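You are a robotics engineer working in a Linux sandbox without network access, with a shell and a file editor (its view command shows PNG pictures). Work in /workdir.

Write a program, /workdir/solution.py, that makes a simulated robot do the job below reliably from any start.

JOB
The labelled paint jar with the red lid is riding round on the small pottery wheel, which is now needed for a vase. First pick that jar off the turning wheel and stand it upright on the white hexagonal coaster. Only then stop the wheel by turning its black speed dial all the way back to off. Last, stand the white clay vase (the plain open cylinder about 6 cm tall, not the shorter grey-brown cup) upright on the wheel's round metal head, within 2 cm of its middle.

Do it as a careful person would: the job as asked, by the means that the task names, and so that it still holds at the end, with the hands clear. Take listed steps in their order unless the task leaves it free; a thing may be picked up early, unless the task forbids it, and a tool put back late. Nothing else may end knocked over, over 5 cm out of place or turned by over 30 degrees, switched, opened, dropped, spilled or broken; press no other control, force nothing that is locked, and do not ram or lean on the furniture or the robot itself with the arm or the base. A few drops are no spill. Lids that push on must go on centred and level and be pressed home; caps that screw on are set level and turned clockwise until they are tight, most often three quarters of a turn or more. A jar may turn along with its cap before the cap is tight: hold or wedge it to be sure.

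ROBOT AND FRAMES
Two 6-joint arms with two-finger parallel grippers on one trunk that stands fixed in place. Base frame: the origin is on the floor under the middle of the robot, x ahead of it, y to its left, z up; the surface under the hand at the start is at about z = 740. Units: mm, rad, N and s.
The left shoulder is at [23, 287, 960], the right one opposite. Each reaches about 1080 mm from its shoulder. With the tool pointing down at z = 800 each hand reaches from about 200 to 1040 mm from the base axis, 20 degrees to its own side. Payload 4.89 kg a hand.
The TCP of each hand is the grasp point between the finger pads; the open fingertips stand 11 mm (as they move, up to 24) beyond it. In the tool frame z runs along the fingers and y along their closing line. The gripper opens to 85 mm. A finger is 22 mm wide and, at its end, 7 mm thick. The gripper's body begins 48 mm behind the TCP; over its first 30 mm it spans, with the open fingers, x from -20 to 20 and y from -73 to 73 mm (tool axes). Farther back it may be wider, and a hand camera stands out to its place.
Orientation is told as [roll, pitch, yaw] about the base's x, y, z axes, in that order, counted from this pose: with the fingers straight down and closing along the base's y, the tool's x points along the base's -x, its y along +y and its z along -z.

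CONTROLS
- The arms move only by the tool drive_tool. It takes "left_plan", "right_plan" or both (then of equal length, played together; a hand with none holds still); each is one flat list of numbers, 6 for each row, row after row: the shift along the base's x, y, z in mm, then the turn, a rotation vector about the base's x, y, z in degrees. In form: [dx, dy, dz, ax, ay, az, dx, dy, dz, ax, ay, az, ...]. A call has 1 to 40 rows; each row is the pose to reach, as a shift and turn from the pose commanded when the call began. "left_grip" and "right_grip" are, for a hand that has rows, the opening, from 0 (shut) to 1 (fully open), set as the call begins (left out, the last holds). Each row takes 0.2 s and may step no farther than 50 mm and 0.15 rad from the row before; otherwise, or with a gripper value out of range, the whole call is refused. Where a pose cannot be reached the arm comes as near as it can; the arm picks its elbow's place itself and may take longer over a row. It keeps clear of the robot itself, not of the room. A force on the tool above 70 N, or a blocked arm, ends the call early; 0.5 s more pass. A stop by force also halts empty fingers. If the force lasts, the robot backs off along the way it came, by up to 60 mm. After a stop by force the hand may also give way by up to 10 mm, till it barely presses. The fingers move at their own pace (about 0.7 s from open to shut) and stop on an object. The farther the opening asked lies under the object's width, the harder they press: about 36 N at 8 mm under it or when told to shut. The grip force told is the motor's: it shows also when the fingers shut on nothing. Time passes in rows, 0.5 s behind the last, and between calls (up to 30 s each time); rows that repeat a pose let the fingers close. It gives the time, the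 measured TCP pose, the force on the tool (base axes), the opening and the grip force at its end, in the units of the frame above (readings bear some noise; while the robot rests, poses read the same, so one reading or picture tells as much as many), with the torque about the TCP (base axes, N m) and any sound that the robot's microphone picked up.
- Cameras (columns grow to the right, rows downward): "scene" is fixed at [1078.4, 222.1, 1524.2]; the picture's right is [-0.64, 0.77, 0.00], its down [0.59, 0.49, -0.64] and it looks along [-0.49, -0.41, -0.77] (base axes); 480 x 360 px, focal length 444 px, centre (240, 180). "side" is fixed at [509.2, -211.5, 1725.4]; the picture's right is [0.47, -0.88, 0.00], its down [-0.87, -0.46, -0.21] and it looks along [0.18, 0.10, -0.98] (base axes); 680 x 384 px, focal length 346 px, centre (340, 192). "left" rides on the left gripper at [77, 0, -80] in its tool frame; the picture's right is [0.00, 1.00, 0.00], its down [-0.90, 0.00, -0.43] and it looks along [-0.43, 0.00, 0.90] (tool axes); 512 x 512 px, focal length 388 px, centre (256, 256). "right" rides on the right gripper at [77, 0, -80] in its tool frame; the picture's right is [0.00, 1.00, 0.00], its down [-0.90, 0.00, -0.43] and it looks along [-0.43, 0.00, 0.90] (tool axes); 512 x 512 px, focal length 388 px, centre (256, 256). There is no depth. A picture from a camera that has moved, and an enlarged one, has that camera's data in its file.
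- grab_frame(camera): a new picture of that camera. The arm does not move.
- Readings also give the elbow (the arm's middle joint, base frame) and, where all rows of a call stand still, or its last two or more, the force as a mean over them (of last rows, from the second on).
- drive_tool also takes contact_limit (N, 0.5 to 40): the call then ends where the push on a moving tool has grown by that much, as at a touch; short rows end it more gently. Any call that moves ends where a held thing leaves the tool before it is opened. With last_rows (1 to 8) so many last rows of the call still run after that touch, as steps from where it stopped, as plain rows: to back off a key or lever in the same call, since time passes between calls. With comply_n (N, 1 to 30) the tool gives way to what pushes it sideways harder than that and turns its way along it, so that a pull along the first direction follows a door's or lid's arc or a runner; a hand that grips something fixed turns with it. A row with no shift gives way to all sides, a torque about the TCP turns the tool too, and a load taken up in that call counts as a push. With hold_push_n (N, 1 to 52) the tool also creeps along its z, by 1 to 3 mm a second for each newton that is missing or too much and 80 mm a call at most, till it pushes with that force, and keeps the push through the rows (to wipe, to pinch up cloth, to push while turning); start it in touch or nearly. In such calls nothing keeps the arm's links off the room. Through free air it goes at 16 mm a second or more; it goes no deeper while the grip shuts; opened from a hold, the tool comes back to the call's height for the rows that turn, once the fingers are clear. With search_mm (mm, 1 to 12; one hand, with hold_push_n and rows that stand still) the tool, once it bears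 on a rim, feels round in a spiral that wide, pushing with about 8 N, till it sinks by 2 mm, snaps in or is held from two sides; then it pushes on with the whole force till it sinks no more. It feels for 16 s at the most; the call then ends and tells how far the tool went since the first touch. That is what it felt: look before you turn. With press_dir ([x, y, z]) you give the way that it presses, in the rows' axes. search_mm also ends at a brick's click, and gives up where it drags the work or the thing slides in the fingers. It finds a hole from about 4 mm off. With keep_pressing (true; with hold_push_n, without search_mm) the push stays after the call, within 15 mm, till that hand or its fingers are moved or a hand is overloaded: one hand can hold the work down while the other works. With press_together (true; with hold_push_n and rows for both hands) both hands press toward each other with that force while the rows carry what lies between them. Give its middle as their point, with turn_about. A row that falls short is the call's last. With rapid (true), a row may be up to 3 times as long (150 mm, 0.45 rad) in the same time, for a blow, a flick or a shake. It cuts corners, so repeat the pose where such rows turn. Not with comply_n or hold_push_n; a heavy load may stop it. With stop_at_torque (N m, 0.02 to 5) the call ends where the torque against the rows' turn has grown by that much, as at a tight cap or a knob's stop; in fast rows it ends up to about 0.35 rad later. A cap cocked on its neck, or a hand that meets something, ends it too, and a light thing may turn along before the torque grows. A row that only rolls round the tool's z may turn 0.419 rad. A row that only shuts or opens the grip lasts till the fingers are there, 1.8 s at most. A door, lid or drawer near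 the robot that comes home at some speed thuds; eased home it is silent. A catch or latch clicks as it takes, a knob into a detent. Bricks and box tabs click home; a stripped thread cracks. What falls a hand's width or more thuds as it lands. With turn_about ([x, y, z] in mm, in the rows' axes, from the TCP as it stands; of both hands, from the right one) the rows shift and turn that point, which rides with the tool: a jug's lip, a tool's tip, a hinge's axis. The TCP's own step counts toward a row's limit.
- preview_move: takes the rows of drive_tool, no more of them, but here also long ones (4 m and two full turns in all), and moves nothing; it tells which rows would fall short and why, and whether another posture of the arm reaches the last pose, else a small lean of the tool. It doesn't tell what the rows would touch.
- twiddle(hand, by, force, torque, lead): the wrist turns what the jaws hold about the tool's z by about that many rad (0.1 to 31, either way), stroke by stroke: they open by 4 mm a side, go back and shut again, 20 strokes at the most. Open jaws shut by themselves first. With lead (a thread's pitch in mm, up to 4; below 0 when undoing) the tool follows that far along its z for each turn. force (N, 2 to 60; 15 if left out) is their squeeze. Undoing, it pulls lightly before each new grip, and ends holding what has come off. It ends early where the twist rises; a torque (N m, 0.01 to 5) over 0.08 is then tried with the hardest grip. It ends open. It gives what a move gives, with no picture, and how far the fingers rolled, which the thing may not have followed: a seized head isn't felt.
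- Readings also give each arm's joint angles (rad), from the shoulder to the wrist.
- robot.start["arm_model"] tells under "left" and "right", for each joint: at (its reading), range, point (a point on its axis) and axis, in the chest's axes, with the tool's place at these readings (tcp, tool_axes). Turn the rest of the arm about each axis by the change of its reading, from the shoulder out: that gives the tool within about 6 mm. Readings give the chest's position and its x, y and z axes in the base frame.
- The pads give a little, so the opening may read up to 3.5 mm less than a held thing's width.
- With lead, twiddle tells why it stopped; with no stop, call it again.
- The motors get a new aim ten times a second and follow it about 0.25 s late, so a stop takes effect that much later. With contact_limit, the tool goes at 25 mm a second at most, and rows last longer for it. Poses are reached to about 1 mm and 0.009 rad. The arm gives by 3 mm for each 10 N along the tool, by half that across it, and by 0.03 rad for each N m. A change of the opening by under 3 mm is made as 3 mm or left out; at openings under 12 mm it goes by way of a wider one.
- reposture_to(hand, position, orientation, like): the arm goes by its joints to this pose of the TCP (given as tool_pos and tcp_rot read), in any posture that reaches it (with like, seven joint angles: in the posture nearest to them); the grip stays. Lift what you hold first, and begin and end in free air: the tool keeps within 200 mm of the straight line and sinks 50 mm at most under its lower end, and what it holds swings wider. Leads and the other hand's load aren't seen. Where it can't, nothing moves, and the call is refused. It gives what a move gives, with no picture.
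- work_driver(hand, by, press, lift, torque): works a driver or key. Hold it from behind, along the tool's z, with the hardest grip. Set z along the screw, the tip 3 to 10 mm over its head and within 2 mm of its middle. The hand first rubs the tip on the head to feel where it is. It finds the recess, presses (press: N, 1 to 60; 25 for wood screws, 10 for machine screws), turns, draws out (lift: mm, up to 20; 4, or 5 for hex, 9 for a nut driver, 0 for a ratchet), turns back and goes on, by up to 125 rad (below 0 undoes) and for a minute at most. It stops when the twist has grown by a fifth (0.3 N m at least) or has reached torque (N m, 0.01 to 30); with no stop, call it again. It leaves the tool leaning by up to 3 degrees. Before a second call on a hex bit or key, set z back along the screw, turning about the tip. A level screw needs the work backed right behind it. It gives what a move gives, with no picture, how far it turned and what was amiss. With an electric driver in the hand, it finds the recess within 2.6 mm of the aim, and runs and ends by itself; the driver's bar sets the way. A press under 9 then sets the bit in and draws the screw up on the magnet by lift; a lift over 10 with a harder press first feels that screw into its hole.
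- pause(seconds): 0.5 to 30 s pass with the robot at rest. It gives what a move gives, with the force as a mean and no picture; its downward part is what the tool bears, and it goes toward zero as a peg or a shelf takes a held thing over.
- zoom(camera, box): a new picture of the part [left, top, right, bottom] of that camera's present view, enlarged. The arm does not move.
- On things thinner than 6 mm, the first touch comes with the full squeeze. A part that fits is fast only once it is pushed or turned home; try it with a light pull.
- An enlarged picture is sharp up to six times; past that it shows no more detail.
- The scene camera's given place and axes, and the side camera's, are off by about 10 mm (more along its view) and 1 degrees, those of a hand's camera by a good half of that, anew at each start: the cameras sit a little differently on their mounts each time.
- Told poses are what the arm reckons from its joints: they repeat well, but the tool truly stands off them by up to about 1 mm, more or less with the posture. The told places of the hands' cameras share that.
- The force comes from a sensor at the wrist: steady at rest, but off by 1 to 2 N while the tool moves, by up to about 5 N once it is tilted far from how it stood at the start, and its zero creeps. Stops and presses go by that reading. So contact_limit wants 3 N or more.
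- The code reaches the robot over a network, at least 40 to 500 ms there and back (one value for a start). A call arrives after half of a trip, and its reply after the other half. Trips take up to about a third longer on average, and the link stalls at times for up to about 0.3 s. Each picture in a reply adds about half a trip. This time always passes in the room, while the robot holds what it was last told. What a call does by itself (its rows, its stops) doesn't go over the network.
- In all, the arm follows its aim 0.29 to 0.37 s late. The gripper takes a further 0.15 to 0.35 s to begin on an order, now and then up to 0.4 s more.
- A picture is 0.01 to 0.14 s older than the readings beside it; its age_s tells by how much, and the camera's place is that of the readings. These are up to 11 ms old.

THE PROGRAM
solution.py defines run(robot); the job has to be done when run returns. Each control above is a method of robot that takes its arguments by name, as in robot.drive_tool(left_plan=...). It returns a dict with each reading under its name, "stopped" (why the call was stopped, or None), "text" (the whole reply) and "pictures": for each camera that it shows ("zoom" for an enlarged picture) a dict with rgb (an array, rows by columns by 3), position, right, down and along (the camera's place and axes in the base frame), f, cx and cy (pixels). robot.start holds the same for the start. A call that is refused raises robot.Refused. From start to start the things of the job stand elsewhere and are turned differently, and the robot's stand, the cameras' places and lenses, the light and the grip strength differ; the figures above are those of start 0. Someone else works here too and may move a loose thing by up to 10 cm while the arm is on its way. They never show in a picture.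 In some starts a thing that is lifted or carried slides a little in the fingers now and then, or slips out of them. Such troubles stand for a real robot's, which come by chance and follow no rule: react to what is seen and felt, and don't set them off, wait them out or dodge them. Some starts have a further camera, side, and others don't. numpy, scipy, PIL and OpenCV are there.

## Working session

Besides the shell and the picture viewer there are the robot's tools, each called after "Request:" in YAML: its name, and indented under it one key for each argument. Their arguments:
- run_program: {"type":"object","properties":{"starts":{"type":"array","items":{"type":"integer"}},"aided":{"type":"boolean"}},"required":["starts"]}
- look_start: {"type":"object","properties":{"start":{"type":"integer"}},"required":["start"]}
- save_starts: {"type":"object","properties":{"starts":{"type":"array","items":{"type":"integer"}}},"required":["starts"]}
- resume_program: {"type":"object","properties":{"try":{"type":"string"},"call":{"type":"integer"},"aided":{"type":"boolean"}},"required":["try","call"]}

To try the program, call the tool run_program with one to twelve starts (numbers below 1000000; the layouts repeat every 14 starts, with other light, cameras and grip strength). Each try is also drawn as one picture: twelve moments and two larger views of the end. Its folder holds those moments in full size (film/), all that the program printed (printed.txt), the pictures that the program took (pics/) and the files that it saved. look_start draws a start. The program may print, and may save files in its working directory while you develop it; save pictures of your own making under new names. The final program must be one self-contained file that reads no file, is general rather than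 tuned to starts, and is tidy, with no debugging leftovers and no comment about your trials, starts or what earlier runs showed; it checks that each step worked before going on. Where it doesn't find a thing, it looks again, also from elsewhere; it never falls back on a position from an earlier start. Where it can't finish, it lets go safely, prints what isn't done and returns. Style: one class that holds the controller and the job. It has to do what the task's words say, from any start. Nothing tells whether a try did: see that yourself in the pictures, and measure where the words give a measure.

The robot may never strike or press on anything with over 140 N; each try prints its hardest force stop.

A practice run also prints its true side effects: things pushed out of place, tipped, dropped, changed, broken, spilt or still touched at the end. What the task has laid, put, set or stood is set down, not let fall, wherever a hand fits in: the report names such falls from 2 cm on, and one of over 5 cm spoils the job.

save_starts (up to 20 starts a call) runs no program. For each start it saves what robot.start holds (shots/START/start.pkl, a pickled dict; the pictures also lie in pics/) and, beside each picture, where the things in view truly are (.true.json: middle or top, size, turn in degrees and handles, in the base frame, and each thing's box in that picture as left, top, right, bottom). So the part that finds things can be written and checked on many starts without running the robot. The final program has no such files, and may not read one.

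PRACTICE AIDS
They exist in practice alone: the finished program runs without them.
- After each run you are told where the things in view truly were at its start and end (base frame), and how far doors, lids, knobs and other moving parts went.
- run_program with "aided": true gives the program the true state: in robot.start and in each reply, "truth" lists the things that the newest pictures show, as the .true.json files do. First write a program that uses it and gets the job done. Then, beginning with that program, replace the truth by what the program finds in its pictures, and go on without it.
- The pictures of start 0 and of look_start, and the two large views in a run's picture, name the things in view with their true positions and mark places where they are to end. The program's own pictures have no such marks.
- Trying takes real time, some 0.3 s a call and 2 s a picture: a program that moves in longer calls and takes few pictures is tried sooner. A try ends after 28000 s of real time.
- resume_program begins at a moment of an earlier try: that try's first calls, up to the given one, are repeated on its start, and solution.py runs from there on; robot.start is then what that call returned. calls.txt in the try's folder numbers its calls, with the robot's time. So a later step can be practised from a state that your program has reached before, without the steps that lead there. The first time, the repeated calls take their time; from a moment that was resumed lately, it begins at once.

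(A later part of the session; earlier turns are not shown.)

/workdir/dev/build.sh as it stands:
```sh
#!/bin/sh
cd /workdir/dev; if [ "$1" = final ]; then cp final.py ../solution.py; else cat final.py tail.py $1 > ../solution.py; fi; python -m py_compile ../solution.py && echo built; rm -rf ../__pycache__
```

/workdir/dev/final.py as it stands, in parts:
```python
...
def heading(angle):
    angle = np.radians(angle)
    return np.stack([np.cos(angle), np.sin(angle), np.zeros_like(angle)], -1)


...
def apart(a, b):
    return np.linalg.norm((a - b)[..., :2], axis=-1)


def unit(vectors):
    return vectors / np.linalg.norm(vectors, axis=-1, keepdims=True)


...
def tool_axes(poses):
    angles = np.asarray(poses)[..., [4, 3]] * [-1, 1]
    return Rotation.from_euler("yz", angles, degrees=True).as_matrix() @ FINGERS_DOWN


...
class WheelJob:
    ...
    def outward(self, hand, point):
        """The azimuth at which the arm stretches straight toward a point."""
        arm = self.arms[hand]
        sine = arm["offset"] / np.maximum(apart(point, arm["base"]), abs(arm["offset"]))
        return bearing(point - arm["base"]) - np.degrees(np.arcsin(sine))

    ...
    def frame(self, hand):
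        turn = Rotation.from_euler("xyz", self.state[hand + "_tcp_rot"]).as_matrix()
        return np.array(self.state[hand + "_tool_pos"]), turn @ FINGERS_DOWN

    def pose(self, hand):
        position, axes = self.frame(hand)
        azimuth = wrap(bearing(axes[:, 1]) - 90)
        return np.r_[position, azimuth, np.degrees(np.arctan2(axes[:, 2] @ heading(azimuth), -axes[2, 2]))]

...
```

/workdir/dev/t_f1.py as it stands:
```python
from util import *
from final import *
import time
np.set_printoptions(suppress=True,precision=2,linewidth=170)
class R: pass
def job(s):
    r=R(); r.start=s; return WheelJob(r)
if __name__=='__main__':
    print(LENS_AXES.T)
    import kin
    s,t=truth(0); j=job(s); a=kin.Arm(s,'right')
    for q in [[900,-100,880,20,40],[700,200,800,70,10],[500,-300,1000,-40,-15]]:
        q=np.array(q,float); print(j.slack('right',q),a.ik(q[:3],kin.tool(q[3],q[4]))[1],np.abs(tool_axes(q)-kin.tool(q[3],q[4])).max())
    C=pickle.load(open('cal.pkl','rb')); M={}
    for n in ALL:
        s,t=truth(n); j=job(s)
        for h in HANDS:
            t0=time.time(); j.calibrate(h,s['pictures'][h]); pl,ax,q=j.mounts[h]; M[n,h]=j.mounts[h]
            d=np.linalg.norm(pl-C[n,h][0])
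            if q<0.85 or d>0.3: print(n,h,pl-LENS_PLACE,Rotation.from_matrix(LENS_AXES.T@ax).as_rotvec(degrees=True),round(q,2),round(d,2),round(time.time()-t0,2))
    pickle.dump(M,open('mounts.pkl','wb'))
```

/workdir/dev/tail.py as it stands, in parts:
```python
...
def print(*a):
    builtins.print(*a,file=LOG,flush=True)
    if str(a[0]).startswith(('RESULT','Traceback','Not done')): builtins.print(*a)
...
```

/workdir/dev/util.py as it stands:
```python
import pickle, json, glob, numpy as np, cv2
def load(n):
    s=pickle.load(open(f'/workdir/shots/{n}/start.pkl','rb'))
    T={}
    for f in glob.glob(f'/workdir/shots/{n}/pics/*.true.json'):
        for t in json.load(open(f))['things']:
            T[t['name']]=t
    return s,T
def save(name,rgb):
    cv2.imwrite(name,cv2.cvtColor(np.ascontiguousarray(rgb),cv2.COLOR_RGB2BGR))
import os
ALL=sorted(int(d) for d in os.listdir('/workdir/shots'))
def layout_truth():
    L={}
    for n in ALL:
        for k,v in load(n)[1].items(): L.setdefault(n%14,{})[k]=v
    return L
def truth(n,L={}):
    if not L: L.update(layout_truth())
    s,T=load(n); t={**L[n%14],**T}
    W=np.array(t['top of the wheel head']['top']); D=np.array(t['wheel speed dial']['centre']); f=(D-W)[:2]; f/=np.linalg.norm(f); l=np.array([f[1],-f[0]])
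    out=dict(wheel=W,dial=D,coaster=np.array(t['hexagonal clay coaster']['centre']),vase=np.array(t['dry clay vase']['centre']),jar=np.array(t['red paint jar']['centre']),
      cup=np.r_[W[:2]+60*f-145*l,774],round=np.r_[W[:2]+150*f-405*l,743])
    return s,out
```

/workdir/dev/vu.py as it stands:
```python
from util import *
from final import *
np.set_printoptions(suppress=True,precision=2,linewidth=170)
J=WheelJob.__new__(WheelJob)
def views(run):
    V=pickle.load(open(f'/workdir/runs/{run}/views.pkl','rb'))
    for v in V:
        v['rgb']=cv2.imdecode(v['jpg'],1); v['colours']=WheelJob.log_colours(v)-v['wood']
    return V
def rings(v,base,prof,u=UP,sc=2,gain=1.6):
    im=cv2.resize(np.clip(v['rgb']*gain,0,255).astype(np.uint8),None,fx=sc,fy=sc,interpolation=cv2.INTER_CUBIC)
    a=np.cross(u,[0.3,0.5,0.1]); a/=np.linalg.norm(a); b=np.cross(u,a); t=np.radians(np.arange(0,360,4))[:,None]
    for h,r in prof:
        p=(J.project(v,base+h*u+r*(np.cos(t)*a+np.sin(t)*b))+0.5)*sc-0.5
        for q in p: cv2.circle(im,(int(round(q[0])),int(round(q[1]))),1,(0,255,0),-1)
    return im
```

View /workdir/dev/m.png

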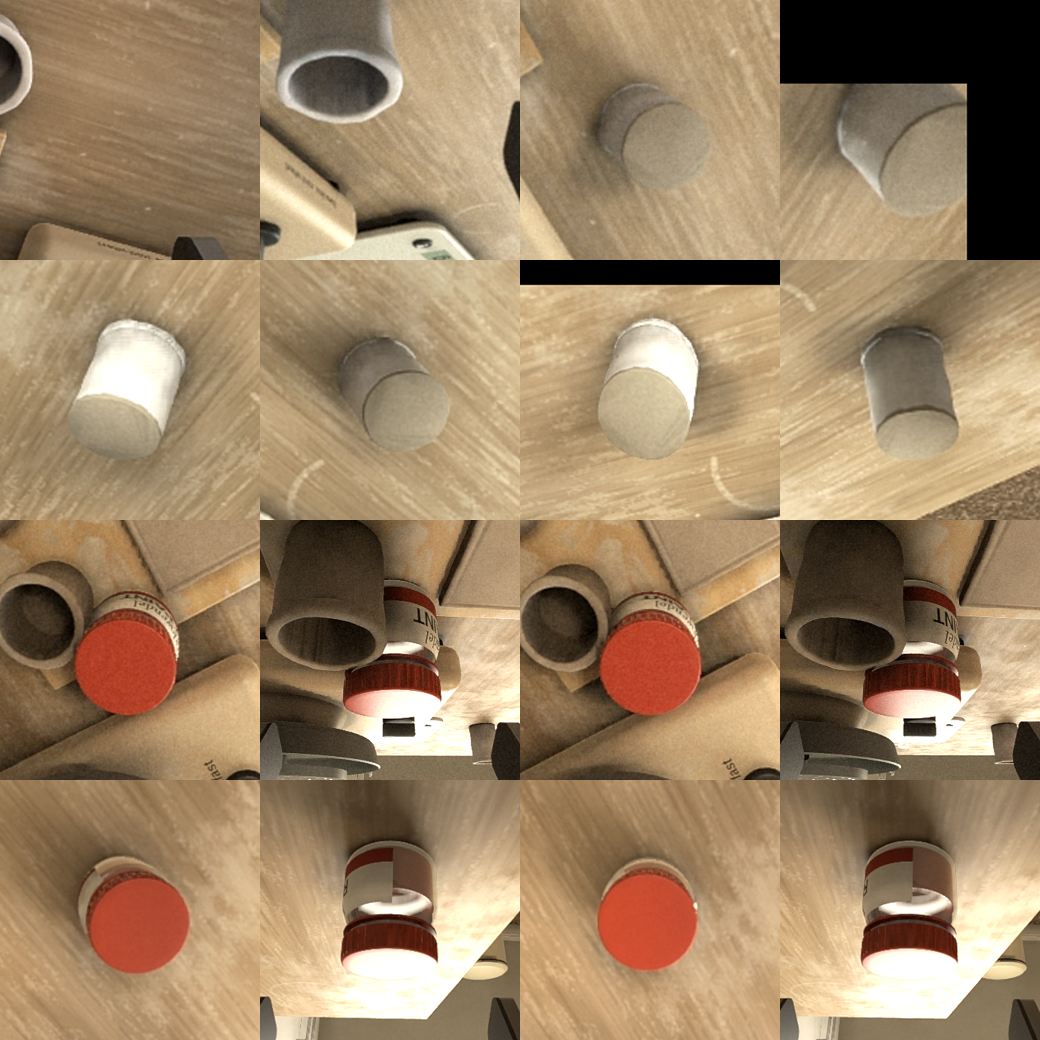

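```bash
cd /workdir && grep -h "^set_down jar" runs/018_start30/log.txt runs/019_start34/log.txt; grep -A1 "^set_down jar" runs/018_start30/log.txt | tail -1 | cut -c1-120; cat > dev/exp27.py <<'E'

def run(robot):
    j=WheelJob.__new__(WheelJob); j.robot=robot; j.state=robot.start
    builtins.print(robot.start['text'][:900])
    builtins.print(robot.start['left_joint angles'],robot.start['right_tool_pos'])
    p=j.pose('left'); goal=np.array([324.4,310.9,925,55.5,40.]); pos,axes=j.frame('left')
    part=p+(goal-p)*np.linspace(0,1,11)[1:,None]
    turns = Rotation.from_matrix(tool_axes(part) @ axes.T).as_rotvec(degrees=True)
    rows=np.hstack([part[:, :3] - pos, turns]).ravel().tolist()
    builtins.print(robot.preview_move(left_plan=rows)['text'][:1200])
    o=robot.drive_tool(left_plan=rows); builtins.print(o['text'][:900], o['stopped'])
E
sh dev/build.sh exp27.py
```

```text
set_down jar [324.4 312.4 783.4  55.8  40. ]
set_down jar [376.5 394.6 781.4  65.4  40. ]
  #35 t=116.9 l rows=20 {} -> [324.7 312.5 833.2  55.7  39.9] F [ 0.6 -1.8 -0.5] T [0.11, 0.14, 0.14] open 53.2 43.0  
built
```

Request:
resume_program:
  try: "023_start44"
  call: 98
  aided: false

```text
start 44: the program ran to its end; ended at 244 s after 2 calls; force stops 0; side effects: red paint is still touched; picture: runs/024_start44/film.png
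truly, at the start (base frame, mm): red paint jar middle [685.0, 582.0, 872.0], turned 174.0 degrees; hexagonal clay coaster middle [324.0, 312.0, 743.0], turned -161.0 degrees; wheel speed dial middle [595.0, 580.0, 794.0], turned to 60.0 degrees (shut 0.0, open 120.0); dry clay vase middle [489.0, 608.0, 771.0], turned -36.0 degrees; top of the wheel head top [700.0, 580.0, 842.0], turned -176.0 degrees; red paint jar lid middle [685.0, 582.0, 899.0], turned 174.0 degrees; lump of soft clay middle [570.0, 34.0, 766.0]; clay roller middle [655.0, 30.0, 765.0], turned -90.0 degrees; kitchen scale tare button middle [534.0, 735.0, 759.0], slid to -0.0 (shut 0.0, open 2.0); canvas board middle [595.0, 30.0, 746.0], turned -90.0 degrees; wheel head middle [700.0, 580.0, 838.0], turned to 2793.5 degrees (shut 0.0, open 180.0); damp clay tile middle [553.0, 425.0, 752.0], turned -90.0 degrees; mini pottery wheel middle [671.0, 580.0, 787.0], turned -90.0 degrees; damp clay cup middle [640.0, 435.0, 774.0], turned -90.0 degrees; round clay coaster middle [550.0, 175.0, 743.0], turned -90.0 degrees; kitchen scale middle [620.0, 790.0, 749.0], turned -90.0 degrees
truly, at the end (base frame, mm): red paint jar middle [379.0, 592.0, 921.0], turned 124.0 degrees; hexagonal clay coaster middle [324.0, 312.0, 743.0], turned -161.0 degrees; wheel speed dial middle [595.0, 580.0, 794.0], turned to 60.0 degrees (shut 0.0, open 120.0); dry clay vase middle [489.0, 608.0, 771.0], turned -36.0 degrees; top of the wheel head top [700.0, 580.0, 842.0], turned -155.0 degrees; red paint jar lid middle [379.0, 592.0, 948.0], turned 124.0 degrees; kitchen scale tare button middle [534.0, 735.0, 759.0], slid to -0.0 (shut 0.0, open 2.0); damp clay tile middle [553.0, 424.0, 752.0], turned -90.0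 degrees; mini pottery wheel middle [671.0, 580.0, 787.0], turned -90.0 degrees; wheel head middle [700.0, 580.0, 838.0], turned to 90655.1 degrees (shut 0.0, open 180.0); damp clay cup middle [640.0, 435.0, 774.0], turned -90.0 degrees; kitchen scale middle [620.0, 790.0, 749.0], turned -90.0 degrees; ware board middle [595.0, 355.0, 744.0], turned -90.0 degrees; clay pinch bowl middle [617.0, -488.0, 751.0], turned -90.0 degrees; damp clay bowl middle [642.0, 350.0, 762.0], turned -90.0 degrees; clay stopper middle [611.0, -527.0, 748.0], turned -90.0 degrees
truly, parts that move: wheel speed dial turns from 0 (shut) to 120 (open) degrees: 60 at the start, 60 to 60 on the way, 60 at the end; kitchen scale tare button slides from 0 (shut) to 2 (open) mm: -0 at the start, -0 to -0 on the way, -0 at the end; wheel head turns from 0 (shut) to 180 (open) degrees: 2793.5 at the start, 2793.5 to 90655.1 on the way, 90655.1 at the end; water sprayer trigger turns from 0 (shut) to 20 (open) degrees: -0 at the start, -0 to -0 on the way, -0 at the end; heat dial turns from 0 (shut) to 120 (open) degrees: 0 at the start, 0 to 0 on the way, 0 at the end; power knob turns from 0 (shut) to 70 (open) degrees: 0 at the start, 0 to 0 on the way, 0 at the end; dryer door turns from 0 (shut) to 115 (open) degrees: 0 at the start, 0 to 0 on the way, 0 at the end
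time_s: 242.8
left_tool_pos: [378.4, 591.1, 924.3]
left_tcp_rot: [0.005, -0.697, 1.033]
left_ft_force: [-1.7, 1.0, -0.1]
left_torque: [-0.13, -0.1, -0.18]
left_opening: 53.6
left_grip_force: 41.1
left_joint angles: [-0.737, -0.216, 0.0, 2.775, 3.232, 1.765, 0.23]
left_elbow: [-2.9, 354.2, 1374.9]
left hand out of reach, approached as far as the arm can: row 12 (row 12: the arm would meet the robot's body; short by 6.0 mm and 0.0 rad)
right_tool_pos: [419.9, -480.0, 1089.9]
right_tcp_rot: [0.002, 0.0, 0.0]
right_ft_force: [-0.1, 0.0, 0.1]
right_torque: [0.01, 0.01, 0.0]
right_opening: 85.2
right_grip_force: 0.1
right_joint angles: [-0.541, -0.365, 0.0, 2.0, 1.634, 1.571, -0.541]
right_elbow: [-65.9, -335.9, 1357.3]
left joints allow a turn about the tool's z of: [3.142, -2.793]
chest position: [-0.0, -0.0, 960.1]
chest axes: [[1.0, 0.0, 0.0], [0.0, 1.0, 0.0], [0.0, 0.0, 1.0]]
[-0.737, -0.216, 0.0, 2.775, 3.232, 1.765, 0.23] [419.9, -480.0, 1089.9]
left hand would fall short: row 1, 2, 3, 4, 5, 6, 7, 8, 9, 10 (row 1: the arm would meet the robot's body; short by 29.0 mm and 0.0 rad; another posture of the arm reaches the last pose)
time_s: 244.0
left_tool_pos: [378.5, 591.2, 924.8]
left_tcp_rot: [0.005, -0.697, 1.033]
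left_ft_force: [-1.7, 1.2, -0.5]
left_torque: [-0.12, -0.1, -0.2]
left_opening: 53.6
left_grip_force: 41.1
left_joint angles: [-0.738, -0.218, 0.0, 2.775, 3.231, 1.765, 0.23]
left_elbow: [-4.1, 352.9, 1375.0]
left hand out of reach, approached as far as the arm can: row 1 (row 1: the arm would meet the robot's body; short by 29.0 mm and 0.0 rad)
right_tool_pos: [419.9, -480.0, 1090.0]
right_tcp_rot: [0.002, 0.0, 0.0]
right_ft_force: [0.0, -0.1, 0.0]
right_torque: [0.02, 0.0, -0.01]
right_opening: 85.2
right_grip_force: 0.1
right_joint angles: [-0.543, -0.367, 0.0, 2.0, 1.634, 1.569, -0.541]
right_elbow: [-67.1, -336.1, 1356.9]
left joints allow a turn about the tool's z of: [3.142, -2.793]
chest position: [0.1, -0.0, 960.1]
chest axes: [[1.0, 0.0, 0.0], [0.0, 1.0, 0.0], [0.0, 0.0, 1.0]] None
```

```bash
cd /workdir/dev && cat > t_in.py <<'E'
from vu import *
from t_f1 import job
import glob,re
j=job(truth(2)[0]); print(j.arms['left'])
print([ (np.round(r,2)) for r in j.robot.start['arm_model']['left']['range']])
def parts(hand,poses):
    arm=j.arms[hand]; along=tool_axes(poses)[...,2]; wrist=poses[...,:3]-arm['tool']*along
    across=heading(j.outward(hand,wrist)+90); link=arm['wrist']*unit(np.cross(along,across))
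    e=wrist-link-arm['offset']*across-arm['base']
    return np.linalg.norm(e,axis=-1),apart(wrist,arm['base']),e[...,2],np.hypot(e[...,0],e[...,1])
for p in ([378.4,591.1,924.3,59.4,40],[324.4,312.4,925,55.8,40],[324.4,312.4,783,55.8,40],[370,382,925,63.5,40],[420,480,1090,0,0]):
    print(p,np.round(parts('left',np.array(p,float)),0))
a=np.array([700,580,925,26,40.]); b=np.array([324.4,312.4,925,55.8,40]); print(np.round(parts('left',np.linspace(a,b,12))[0]))
rows=[]
for f in glob.glob('/workdir/runs/0[12]*/log.txt'):
    for l in open(f):
        m=re.match(r'\s*#(\d+) t=\S+ (.) rows=.*?-> \[(.*?)\]',l)
        if m and len(m[3].split())==5:
            p=np.array(m[3].split(),float); rows.append((*np.round(parts('left' if m[2]=='l' else 'right',p)),f.split('/')[-2],m[1],m[2],p))
rows.sort(key=lambda r:r[0]); last=None; n=0
for r in rows:
    if r[4]!=last and n<14: print(r); n+=1
    last=r[4]
E
python t_in.py | sed 's/np.float64//g' | cut -c1-200
```

```text
{'base': array([ 59.9, 420.1, 960.1]), 'span': (817.0357123711839), 'offset': (-133.9638), 'wrist': (100.00023999999998), 'tool': (242.06812052874704)}
[array([-2.97,  2.97]), array([-1.66,  1.95]), array([0., 0.]), array([0.03, 2.86]), array([-1.15,  4.76]), array([-2.97,  2.97]), array([-3.05,  3.05])]
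[378.4, 591.1, 924.3, 59.4, 40] [151. 242.  87. 124.]
[324.4, 312.4, 925, 55.8, 40] [215. 295. 139. 164.]
[324.4, 312.4, 783, 55.8, 40] [164. 295.  -3. 164.]
[370, 382, 925, 63.5, 40] [212. 299. 127. 170.]
[420, 480, 1090, 0, 0] [442. 365. 372. 240.]
[423. 387. 353. 321. 291. 264. 241. 223. 210. 203. 205. 215.]
((151.0), (250.0), (78.0), (129.0), '012_start19', '58', 'l', array([331.2, 611.5, 925.2,  82.4,  45. ]))
((151.0), (242.0), (87.0), (123.0), '023_start44', '110', 'l', array([378.4, 591. , 924.8,  59.4,  40.2]))
((168.0), (299.0), (13.0), (167.0), '018_start30', '38', 'l', array([316.9, 301.9, 795.3,  55.6,  39.9]))
((170.0), (299.0), (-3.0), (170.0), '023_start47', '50', 'l', array([369.9, 380.5, 794.6,  63.2,  39.8]))
((170.0), (298.0), (-13.0), (169.0), '020_start33', '36', 'l', array([372.9, 386. , 785.8,  63.1,  39.7]))
((170.0), (296.0), (-12.0), (169.0), '012_start19', '57', 'l', array([319.1, 617.3, 810.4, 101.8,  45. ]))
((170.0), (295.0), (47.0), (164.0), '018_start30', '35', 'l', array([324.7, 312.5, 833.2,  55.7,  39.9]))
((171.0), (299.0), (-16.0), (170.0), '023_start47', '51', 'l', array([369.8, 380.4, 781.8,  63.2,  39.9]))
((171.0), (300.0), (-1.0), (171.0), '020_start33', '35', 'l', array([372.7, 385.3, 798.7,  63.6,  40.2]))
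((172.0), (298.0), (33.0), (169.0), '023_start47', '47', 'l', array([369.8, 382.1, 831.4,  63.2,  39.8]))
((173.0), (299.0), (33.0), (170.0), '020_start33', '32', 'l', array([370. , 382.2, 831.1,  63.6,  40.2]))
((174.0), (296.0), (-41.0), (169.0), '012_start19', '55', 'l', array([319. , 616.9, 781.3, 101.8,  45. ]))
((175.0), (304.0), (-4.0), (175.0), '019_start34', '35', 'l', array([375.8, 391.6, 793.9,  65.5,  40. ]))
((175.0), (299.0), (36.0), (171.0), '012_start16', '52', 'l', array([448.8, 610.4, 851.1,  -4.9,  45.1]))
```

```bash
cd /workdir; ls; ls dev; wc -l dev/final.py; sed -n 1,330p dev/final.py
```

```text
dev
pics
runs
shots
solution.py
start0
__pycache__
ba.py
base.py
build.sh
c.txt
cal.pkl
crops.py
ev.py
exp1.py
exp20.py
exp21.py
exp22.py
exp23.py
exp24.py
exp25.py
exp26.py
exp27.py
fcal.py
fcal2.py
final.py
final_v1.py
final_v2.py
final_v3.py
fing.py
geo.py
geo2.py
geo3.py
held.py
held2.py
hex.pkl
kin.py
lifts.py
m.png
m2.png
mont.py
mount.py
mounts.pkl
p1.py
p2.py
p3.py
p4.py
p5.py
p6.py
p7.py
p8.py
patch.py
per.py
rec.py
show.sh
side.py
side2.py
sim2d.py
t_cal.py
t_conf.py
t_det.py
t_f1.py
t_f2.py
t_f3.py
t_f4.py
t_fall.py
t_ff.py
t_ff2.py
t_hex.py
t_hex2.py
t_hex3.py
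t_hex4.py
t_in.py
t_ly.py
t_ly2.py
t_ly3.py
t_m.py
t_mouth.py
t_plan.py
t_prof.py
t_raise.py
t_sure.py
t_vase.py
t_vase2.py
tail.py
tr.py
tr2.py
util.py
v.txt
vase_c.pkl
vu.py
925 dev/final.py
"""Move the paint jar from the turning wheel to the hexagonal coaster, stop the wheel, stand the vase on it.

Lengths are in mm and angles in degrees. A pose is [x, y, z, azimuth, tilt]: the fingers close along a level line
and lean forward from the vertical by the tilt, toward the azimuth. A thing's place is the middle of its top.
"""
import cv2
import numpy as np
from scipy.optimize import least_squares
from scipy.spatial.transform import Rotation

HANDS = ("left", "right")
UP = np.array([0.0, 0.0, 1.0])
FINGERS_DOWN = np.diag([-1.0, 1.0, -1.0])
FULL_OPENING = 85.0
LENS_PLACE = np.array([77.0, 0.0, -80.0])
LENS_AXES = Rotation.from_euler("zy", [90, -25.47], degrees=True).as_matrix()
AIM = 18.0  # between the fingers' direction and the line of sight to what is looked at

BENCH = 740.0
CROSSING_HEIGHT, CARRY_HEIGHT = 960.0, 925.0
SURVEY_HEIGHT, SURVEY_RADIUS, SEARCH_HALF = 1030.0, 780.0, 168.0
TOP = {"coaster": 747.0, "wheel": 842.0, "dial": 792.0}
HEIGHT = {"jar": 63.4, "vase": 63.0}
RADIUS = {"jar": 27.0, "vase": 24.0, "coaster": 38.0, "wheel": 60.1, "dial": 15.0}
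PROFILE = {"jar": ([0, 13.4, 24, 55, 59.5], [25.5, 25.7, 27, 27, 25.2]),  # depths under the top, radii there
           "vase": ([0, 4, 55, 62.5], [22.5, 23.3, 22.5, 21.3])}
PAN_RADIUS, PAN_TOP = 86.7, 833.5
HOUSING_TOP, HOUSING_HALF = 786.0, (42.0, 88.0)  # the deck round the dial
DIAL_DISTANCE, DIAL_BAR_TOP = 105.0, 805.5
DIAL_OFF = 60.0
GRIP_DEPTH = {"jar": 29.0, "vase": 22.0}
LEAST_TILT = {"jar": 40.0, "vase": 0.0}
TOLERANCE = {"jar": 10.0, "vase": 13.0}
HOVER = dict(back=40.0, up=70.0)
FUNNEL_OPENING = 79.0
OFF_AXIS, PLAY = 7.0, 18.0  # how far from a fallen thing's axis it is gripped, and how much wider the fingers open
TRIES = 10
SURE = {"jar": 0.88, "vase": 0.8, "coaster": 0.92, "wheel": 0.68, "dial": 0.8, "corners": 0.75, "body": 0.72}
LIKELY, POSSIBLE = 0.6, 0.45


class Unfinished(Exception):
    """A step could not be done."""


def heading(angle):
    angle = np.radians(angle)
    return np.stack([np.cos(angle), np.sin(angle), np.zeros_like(angle)], -1)


def bearing(vector):
    return np.degrees(np.arctan2(vector[..., 1], vector[..., 0]))


def wrap(angle):
    return (angle + 180) % 360 - 180


def apart(a, b):
    return np.linalg.norm((a - b)[..., :2], axis=-1)


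def unit(vectors):
    return vectors / np.linalg.norm(vectors, axis=-1, keepdims=True)


def at_height(point, z):
    return np.array([point[0], point[1], z])


def combinations(*values):
    return np.stack(np.meshgrid(*values, indexing="ij"), -1).reshape(-1, len(values)).astype(float)


def grid(centre, half, step):
    side = np.arange(-half, half + step / 2, step)
    return centre + combinations(side, side, [0])


def cheapest(choices):
    return min(choices, key=lambda choice: choice[0])


def tool_axes(poses):
    angles = np.asarray(poses)[..., [4, 3]] * [-1, 1]
    return Rotation.from_euler("yz", angles, degrees=True).as_matrix() @ FINGERS_DOWN


def shifted(poses, back=0.0, up=0.0):
    poses = np.array(poses, float)
    poses[..., :3] += up * UP - back * heading(poses[..., 3])
    return poses


def redness(colours):
    red, green, blue = np.moveaxis(colours, -1, 0)
    return np.minimum(red - green, red - 2 * green + blue)


def whiteness(colours):
    red, _, blue = np.median(np.nan_to_num(colours), axis=1).T
    return np.clip(3.6 * (blue - red) + 0.9 * blue, 0, 1)


class WheelJob:
    def __init__(self, robot):
        self.robot = robot
        self.state = robot.start
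        self.arms = {hand: self.measure_arm(hand) for hand in HANDS}
        self.mounts = {hand: (LENS_PLACE, LENS_AXES, 0.0) for hand in HANDS}
        self.wood = {camera: np.median(self.log_colours(picture), axis=(0, 1))
                     for camera, picture in robot.start["pictures"].items()}
        for hand in HANDS:
            self.calibrate(hand, robot.start["pictures"][hand])
        self.overviews = [self.make_view(*item) for item in robot.start["pictures"].items()]
        self.places = {}
        self.hand = None
        self.held = None
        self.blocked = []

    # ---- Reach and clearance ----

    def measure_arm(self, hand):
        model = self.robot.start["arm_model"][hand]
        chest = np.array(self.robot.start["chest position"])
        points, axes, tcp = model["point"] + chest, np.array(model["axis"]), model["tcp"] + chest
        links = np.cross([points[3] - points[1], points[4] - points[3]], axes[1])
        return dict(base=at_height(points[0], points[1, 2]), span=np.linalg.norm(links, axis=1).sum(),
                    offset=(points[5] - points[0]) @ axes[1], wrist=abs((tcp - points[4]) @ axes[5]),
                    tool=np.linalg.norm(np.cross(tcp - points[5], axes[5])))

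    def outward(self, hand, point):
        """The azimuth at which the arm stretches straight toward a point."""
        arm = self.arms[hand]
        sine = arm["offset"] / np.maximum(apart(point, arm["base"]), abs(arm["offset"]))
        return bearing(point - arm["base"]) - np.degrees(np.arcsin(sine))

    def slack(self, hand, poses):
        """How far the poses lie inside the arm's reach."""
        arm = self.arms[hand]
        along = tool_axes(poses)[..., 2]
        wrist = poses[..., :3] - arm["tool"] * along
        across = heading(self.outward(hand, wrist) + 90)
        link = arm["wrist"] * unit(np.cross(along, across))
        stretch = np.linalg.norm(wrist - link - arm["offset"] * across - arm["base"], axis=-1)
        return np.minimum(arm["span"] - stretch, apart(wrist, arm["base"]) - 260)

    @staticmethod
    def fingertip(opening):
        return np.sqrt(57.5 ** 2 - (opening / 2 - 5.7) ** 2) - 33

    def hull(self, poses, opening):
        """Points on the outside of the fingers, the gripper and its camera."""
        tip, half = self.fingertip(opening), opening / 2
        edges = [((11, half, tip), (11, half, tip - 37)), ((11, half + 7, tip), (13, half + 14, tip - 7)),
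                 ((13, half + 14, tip - 7), (14, half + 32, tip - 48)), ((20, 0, -50), (20, half + 20, -50)),
                 ((20, half + 30, -50), (20, 73, -95)), ((38, 0, -95), (27, 27, -95))]
        points = np.vstack([np.linspace(a, b, 4) for a, b in edges])
        points = np.vstack([points, points * [-1, 1, 1], np.linspace((40, 15, -95), (86, 15, -84), 4), [(97, 15, -107)]])
        points = np.vstack([points, points * [1, -1, 1]])
        return poses[..., None, :3] + points @ np.swapaxes(tool_axes(poses), -1, -2)

    def gaps(self, poses, opening, but):
        """The gaps between the hand and the bench and each known thing, taken as an upright cylinder or cone."""
        points = self.hull(poses, opening)
        shapes = [(place, RADIUS[name], DIAL_BAR_TOP if name == "dial" else place[2], 0)
                  for name, place in self.places.items() if name != but]
        if "dial" in self.places:
            wheel, dial = self.places["wheel"], self.places["dial"]
            shapes += [(wheel, PAN_RADIUS, PAN_TOP, 0.3)]
            shapes += [(dial + shift * np.cross(self.front(dial), UP), 46, HOUSING_TOP, 0) for shift in (-40, 0, 40)]
        gaps = [points[..., 2] - BENCH]
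        for centre, radius, top, flare in shapes:
            above = points[..., 2] - top
            beside = apart(points, centre) - radius - flare * np.minimum(above, 0)
            outside = np.hypot(np.maximum(beside, 0), np.maximum(above, 0))
            gaps.append(outside + np.minimum(np.maximum(beside, above), 0))
        return np.min(gaps, -1)

    def strain(self, hand, stages, opening, but):
        """A cost for each choice of a run of poses: infinite where one is out of reach or touches something."""
        slack = np.min([self.slack(hand, poses) for poses in stages], 0)
        gaps = np.min([self.gaps(poses, opening, but) for poses in stages], 0)
        twist = np.abs(wrap(stages[0][:, 3] - self.outward(hand, stages[0][:, :3])))
        cost = np.abs(stages[0][:, 4]) + 0.15 * twist + 0.04 * np.maximum(35 - slack, 0) ** 2
        cost += 0.3 * (np.maximum(20 - gaps, 0) ** 2).sum(0) + (0 if hand == self.hand else 5)
        for pose in self.blocked:
            alike = np.abs(heading(stages[0][:, 3]) @ heading(pose[3])) > 0.75
            cost += 2000 * (alike & (apart(stages[0], pose) < 30))
        return np.where((slack > 6) & (gaps.min(0) > 1) & (twist < 100), cost, np.inf)

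    # ---- Motion ----

    def frame(self, hand):
        turn = Rotation.from_euler("xyz", self.state[hand + "_tcp_rot"]).as_matrix()
        return np.array(self.state[hand + "_tool_pos"]), turn @ FINGERS_DOWN

    def pose(self, hand):
        position, axes = self.frame(hand)
        azimuth = wrap(bearing(axes[:, 1]) - 90)
        return np.r_[position, azimuth, np.degrees(np.arctan2(axes[:, 2] @ heading(azimuth), -axes[2, 2]))]

    def opening(self, hand):
        return self.state[hand + "_opening"]

    def send(self, hand, rows, opening=None, **options):
        if opening is not None:
            options[hand + "_grip"] = float(np.clip(opening / FULL_OPENING, 0, 1))
        self.state = self.robot.drive_tool(**{hand + "_plan": np.ravel(rows).tolist()}, **options)
        return self.state["stopped"]

    def follow(self, hand, poses, **options):
        """Run through the poses, one to a row; gives the reason for a stop, or None."""
        position, axes = self.frame(hand)
        for part in np.array_split(poses, (len(poses) - 1) // 40 + 1):
            turns = Rotation.from_matrix(tool_axes(part) @ axes.T).as_rotvec(degrees=True)
            stopped = self.send(hand, np.hstack([part[:, :3] - position, turns]), **options)
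            if stopped:
                return stopped
            position, axes = part[-1, :3], tool_axes(part[-1])
        return None

    def move(self, hand, goals, step=40.0, **options):
        """Go from goal to goal in straight lines that bend toward the shoulder where the reach runs out."""
        poses, start = [], self.pose(hand)
        for goal in goals:
            way = goal - start
            rows = max(np.linalg.norm(way[:3]) / step, np.linalg.norm(way[3:]) / 7.5)
            if rows > 0.02:
                ramp = np.r_[0.5, np.ones(int(np.ceil(rows)) - 1), 0.5]
                poses.extend(start + way * np.cumsum(ramp)[:, None] / ramp.sum())
            start = goal
        poses = np.array(poses + [start])
        inward = heading(self.outward(hand, poses[:, :3]) + 180)
        for _ in range(100):
            tight = (self.slack(hand, poses) < 4) & (apart(poses[:, :3], self.arms[hand]["base"]) > 650)
            poses[tight, :3] += 2 * inward[tight]
        return self.follow(hand, poses, **options)

    def travel(self, hand, goal, **options):
        """Rise, cross over and come down to the goal."""
        start = self.pose(hand)
        height = max(CARRY_HEIGHT if self.held else CROSSING_HEIGHT, start[2], goal[2])
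        way = [shifted(start, up=height - start[2]), shifted(goal, up=height - goal[2]), goal]
        return not self.move(hand, way, **options) and np.linalg.norm(self.pose(hand)[:3] - goal[:3]) < 5

    def set_opening(self, hand, opening):
        self.send(hand, np.zeros((3, 6)), opening=opening)

    def park(self, hand):
        side = 1 if hand == "left" else -1
        self.travel(hand, np.array([420.0, 480.0 * side, 1090.0, 0.0, 0.0]), opening=FULL_OPENING)

    def use(self, hand):
        """Get the other arm out of this one's way."""
        if hand != self.hand:
            self.park("left" if hand == "right" else "right")
            self.hand = hand

    # ---- Pictures ----

    @staticmethod
    def log_colours(picture):
        return np.log(cv2.GaussianBlur(picture["rgb"].astype(np.float32), (0, 0), 0.6) + 8)

    def make_view(self, camera, picture):
        view = dict(colours=self.log_colours(picture) - self.wood[camera], f=picture["f"],
                    centre=np.array([picture["cx"], picture["cy"]]) - 0.5)
        if camera not in HANDS:
            axes = np.column_stack([picture[axis] for axis in ("right", "down", "along")])
            return dict(view, place=np.array(picture["position"]), axes=axes)
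        position, axes = self.frame(camera)
        lens_place, lens_axes, _ = self.mounts[camera]
        return dict(view, place=position + axes @ lens_place, axes=axes @ lens_axes)

    def take_view(self, camera):
        self.state = self.robot.pause(seconds=0.5)
        picture = self.robot.grab_frame(camera=camera)["pictures"][camera]
        if camera in HANDS and self.opening(camera) > FULL_OPENING - 1:
            self.calibrate(camera, picture)
        return self.make_view(camera, picture)

    def take_close_view(self, hand, view, point, half):
        """An enlarged picture round a point of the hand's present view."""
        half = half * view["f"] / np.linalg.norm(point - view["place"])
        middle = np.clip(self.project(view, point), half, len(view["colours"]) - half)
        box = [int(edge) for edge in np.r_[middle - half, middle + half]]
        return self.make_view(hand, self.robot.zoom(camera=hand, box=box)["pictures"]["zoom"])

    def without(self, view, name):
        """The view with the part that a standing thing covers blanked out."""
        ring = self.places[name] + (RADIUS[name] + 1) * heading(np.arange(0, 360, 15.0))
        outline = cv2.convexHull(self.project(view, np.vstack([ring, ring - HEIGHT[name] * UP])).astype(np.int32))
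        return dict(view, colours=cv2.fillConvexPoly(view["colours"].copy(), outline, (np.nan,) * 3))

    @staticmethod
    def project(view, points):
        local = (points - view["place"]) @ view["axes"]
        return view["centre"] + view["f"] * local[..., :2] / np.maximum(local[..., 2:], 1.0)

    def shows(self, view, points):
        pixels = self.project(view, points)
        return ((pixels > 0) & (pixels < view["colours"].shape[1::-1])).all(-1)

    @staticmethod
    def read(view, pixels):
        """Log colours relative to the bench's wood; NaN outside the picture."""
        flat = pixels.reshape(-1, 2).astype(np.float32)
        sheet = np.resize(flat, (len(flat) // 1000 + 1, 1000, 2))
        colours = cv2.remap(view["colours"], sheet, None, cv2.INTER_LINEAR, borderValue=(np.nan,) * 3)
        return colours.reshape(-1, 3)[:len(flat)].reshape(pixels.shape[:-1] + (3,))

    def sample(self, view, centres, offsets):
        return self.read(view, self.project(view, centres[:, None] + offsets))

    @staticmethod
    def vote(contrast, among=True):
        """From -1 to 1: how much of an outline shows the contrast that it should."""
        among = np.broadcast_to(among, contrast.shape)
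        return (np.nan_to_num(np.tanh(contrast)) * among).sum(-1) / np.maximum(among.sum(-1), 1)

    @staticmethod
    def facing(view, centres, normals):
        return (view["place"] - centres) @ normals.T > 0

    def calibrate(self, hand, picture):
        """Find how the camera sits on its mount from the edges of the open fingers."""
        if self.mounts[hand][2] > 0.85:
            return
        edges = [((9.65, 43.8, 9.6), (9.65, 48.4, 9.6), 12), ((-6, 42.8, 11), (6, 42.8, 11), 14),
```

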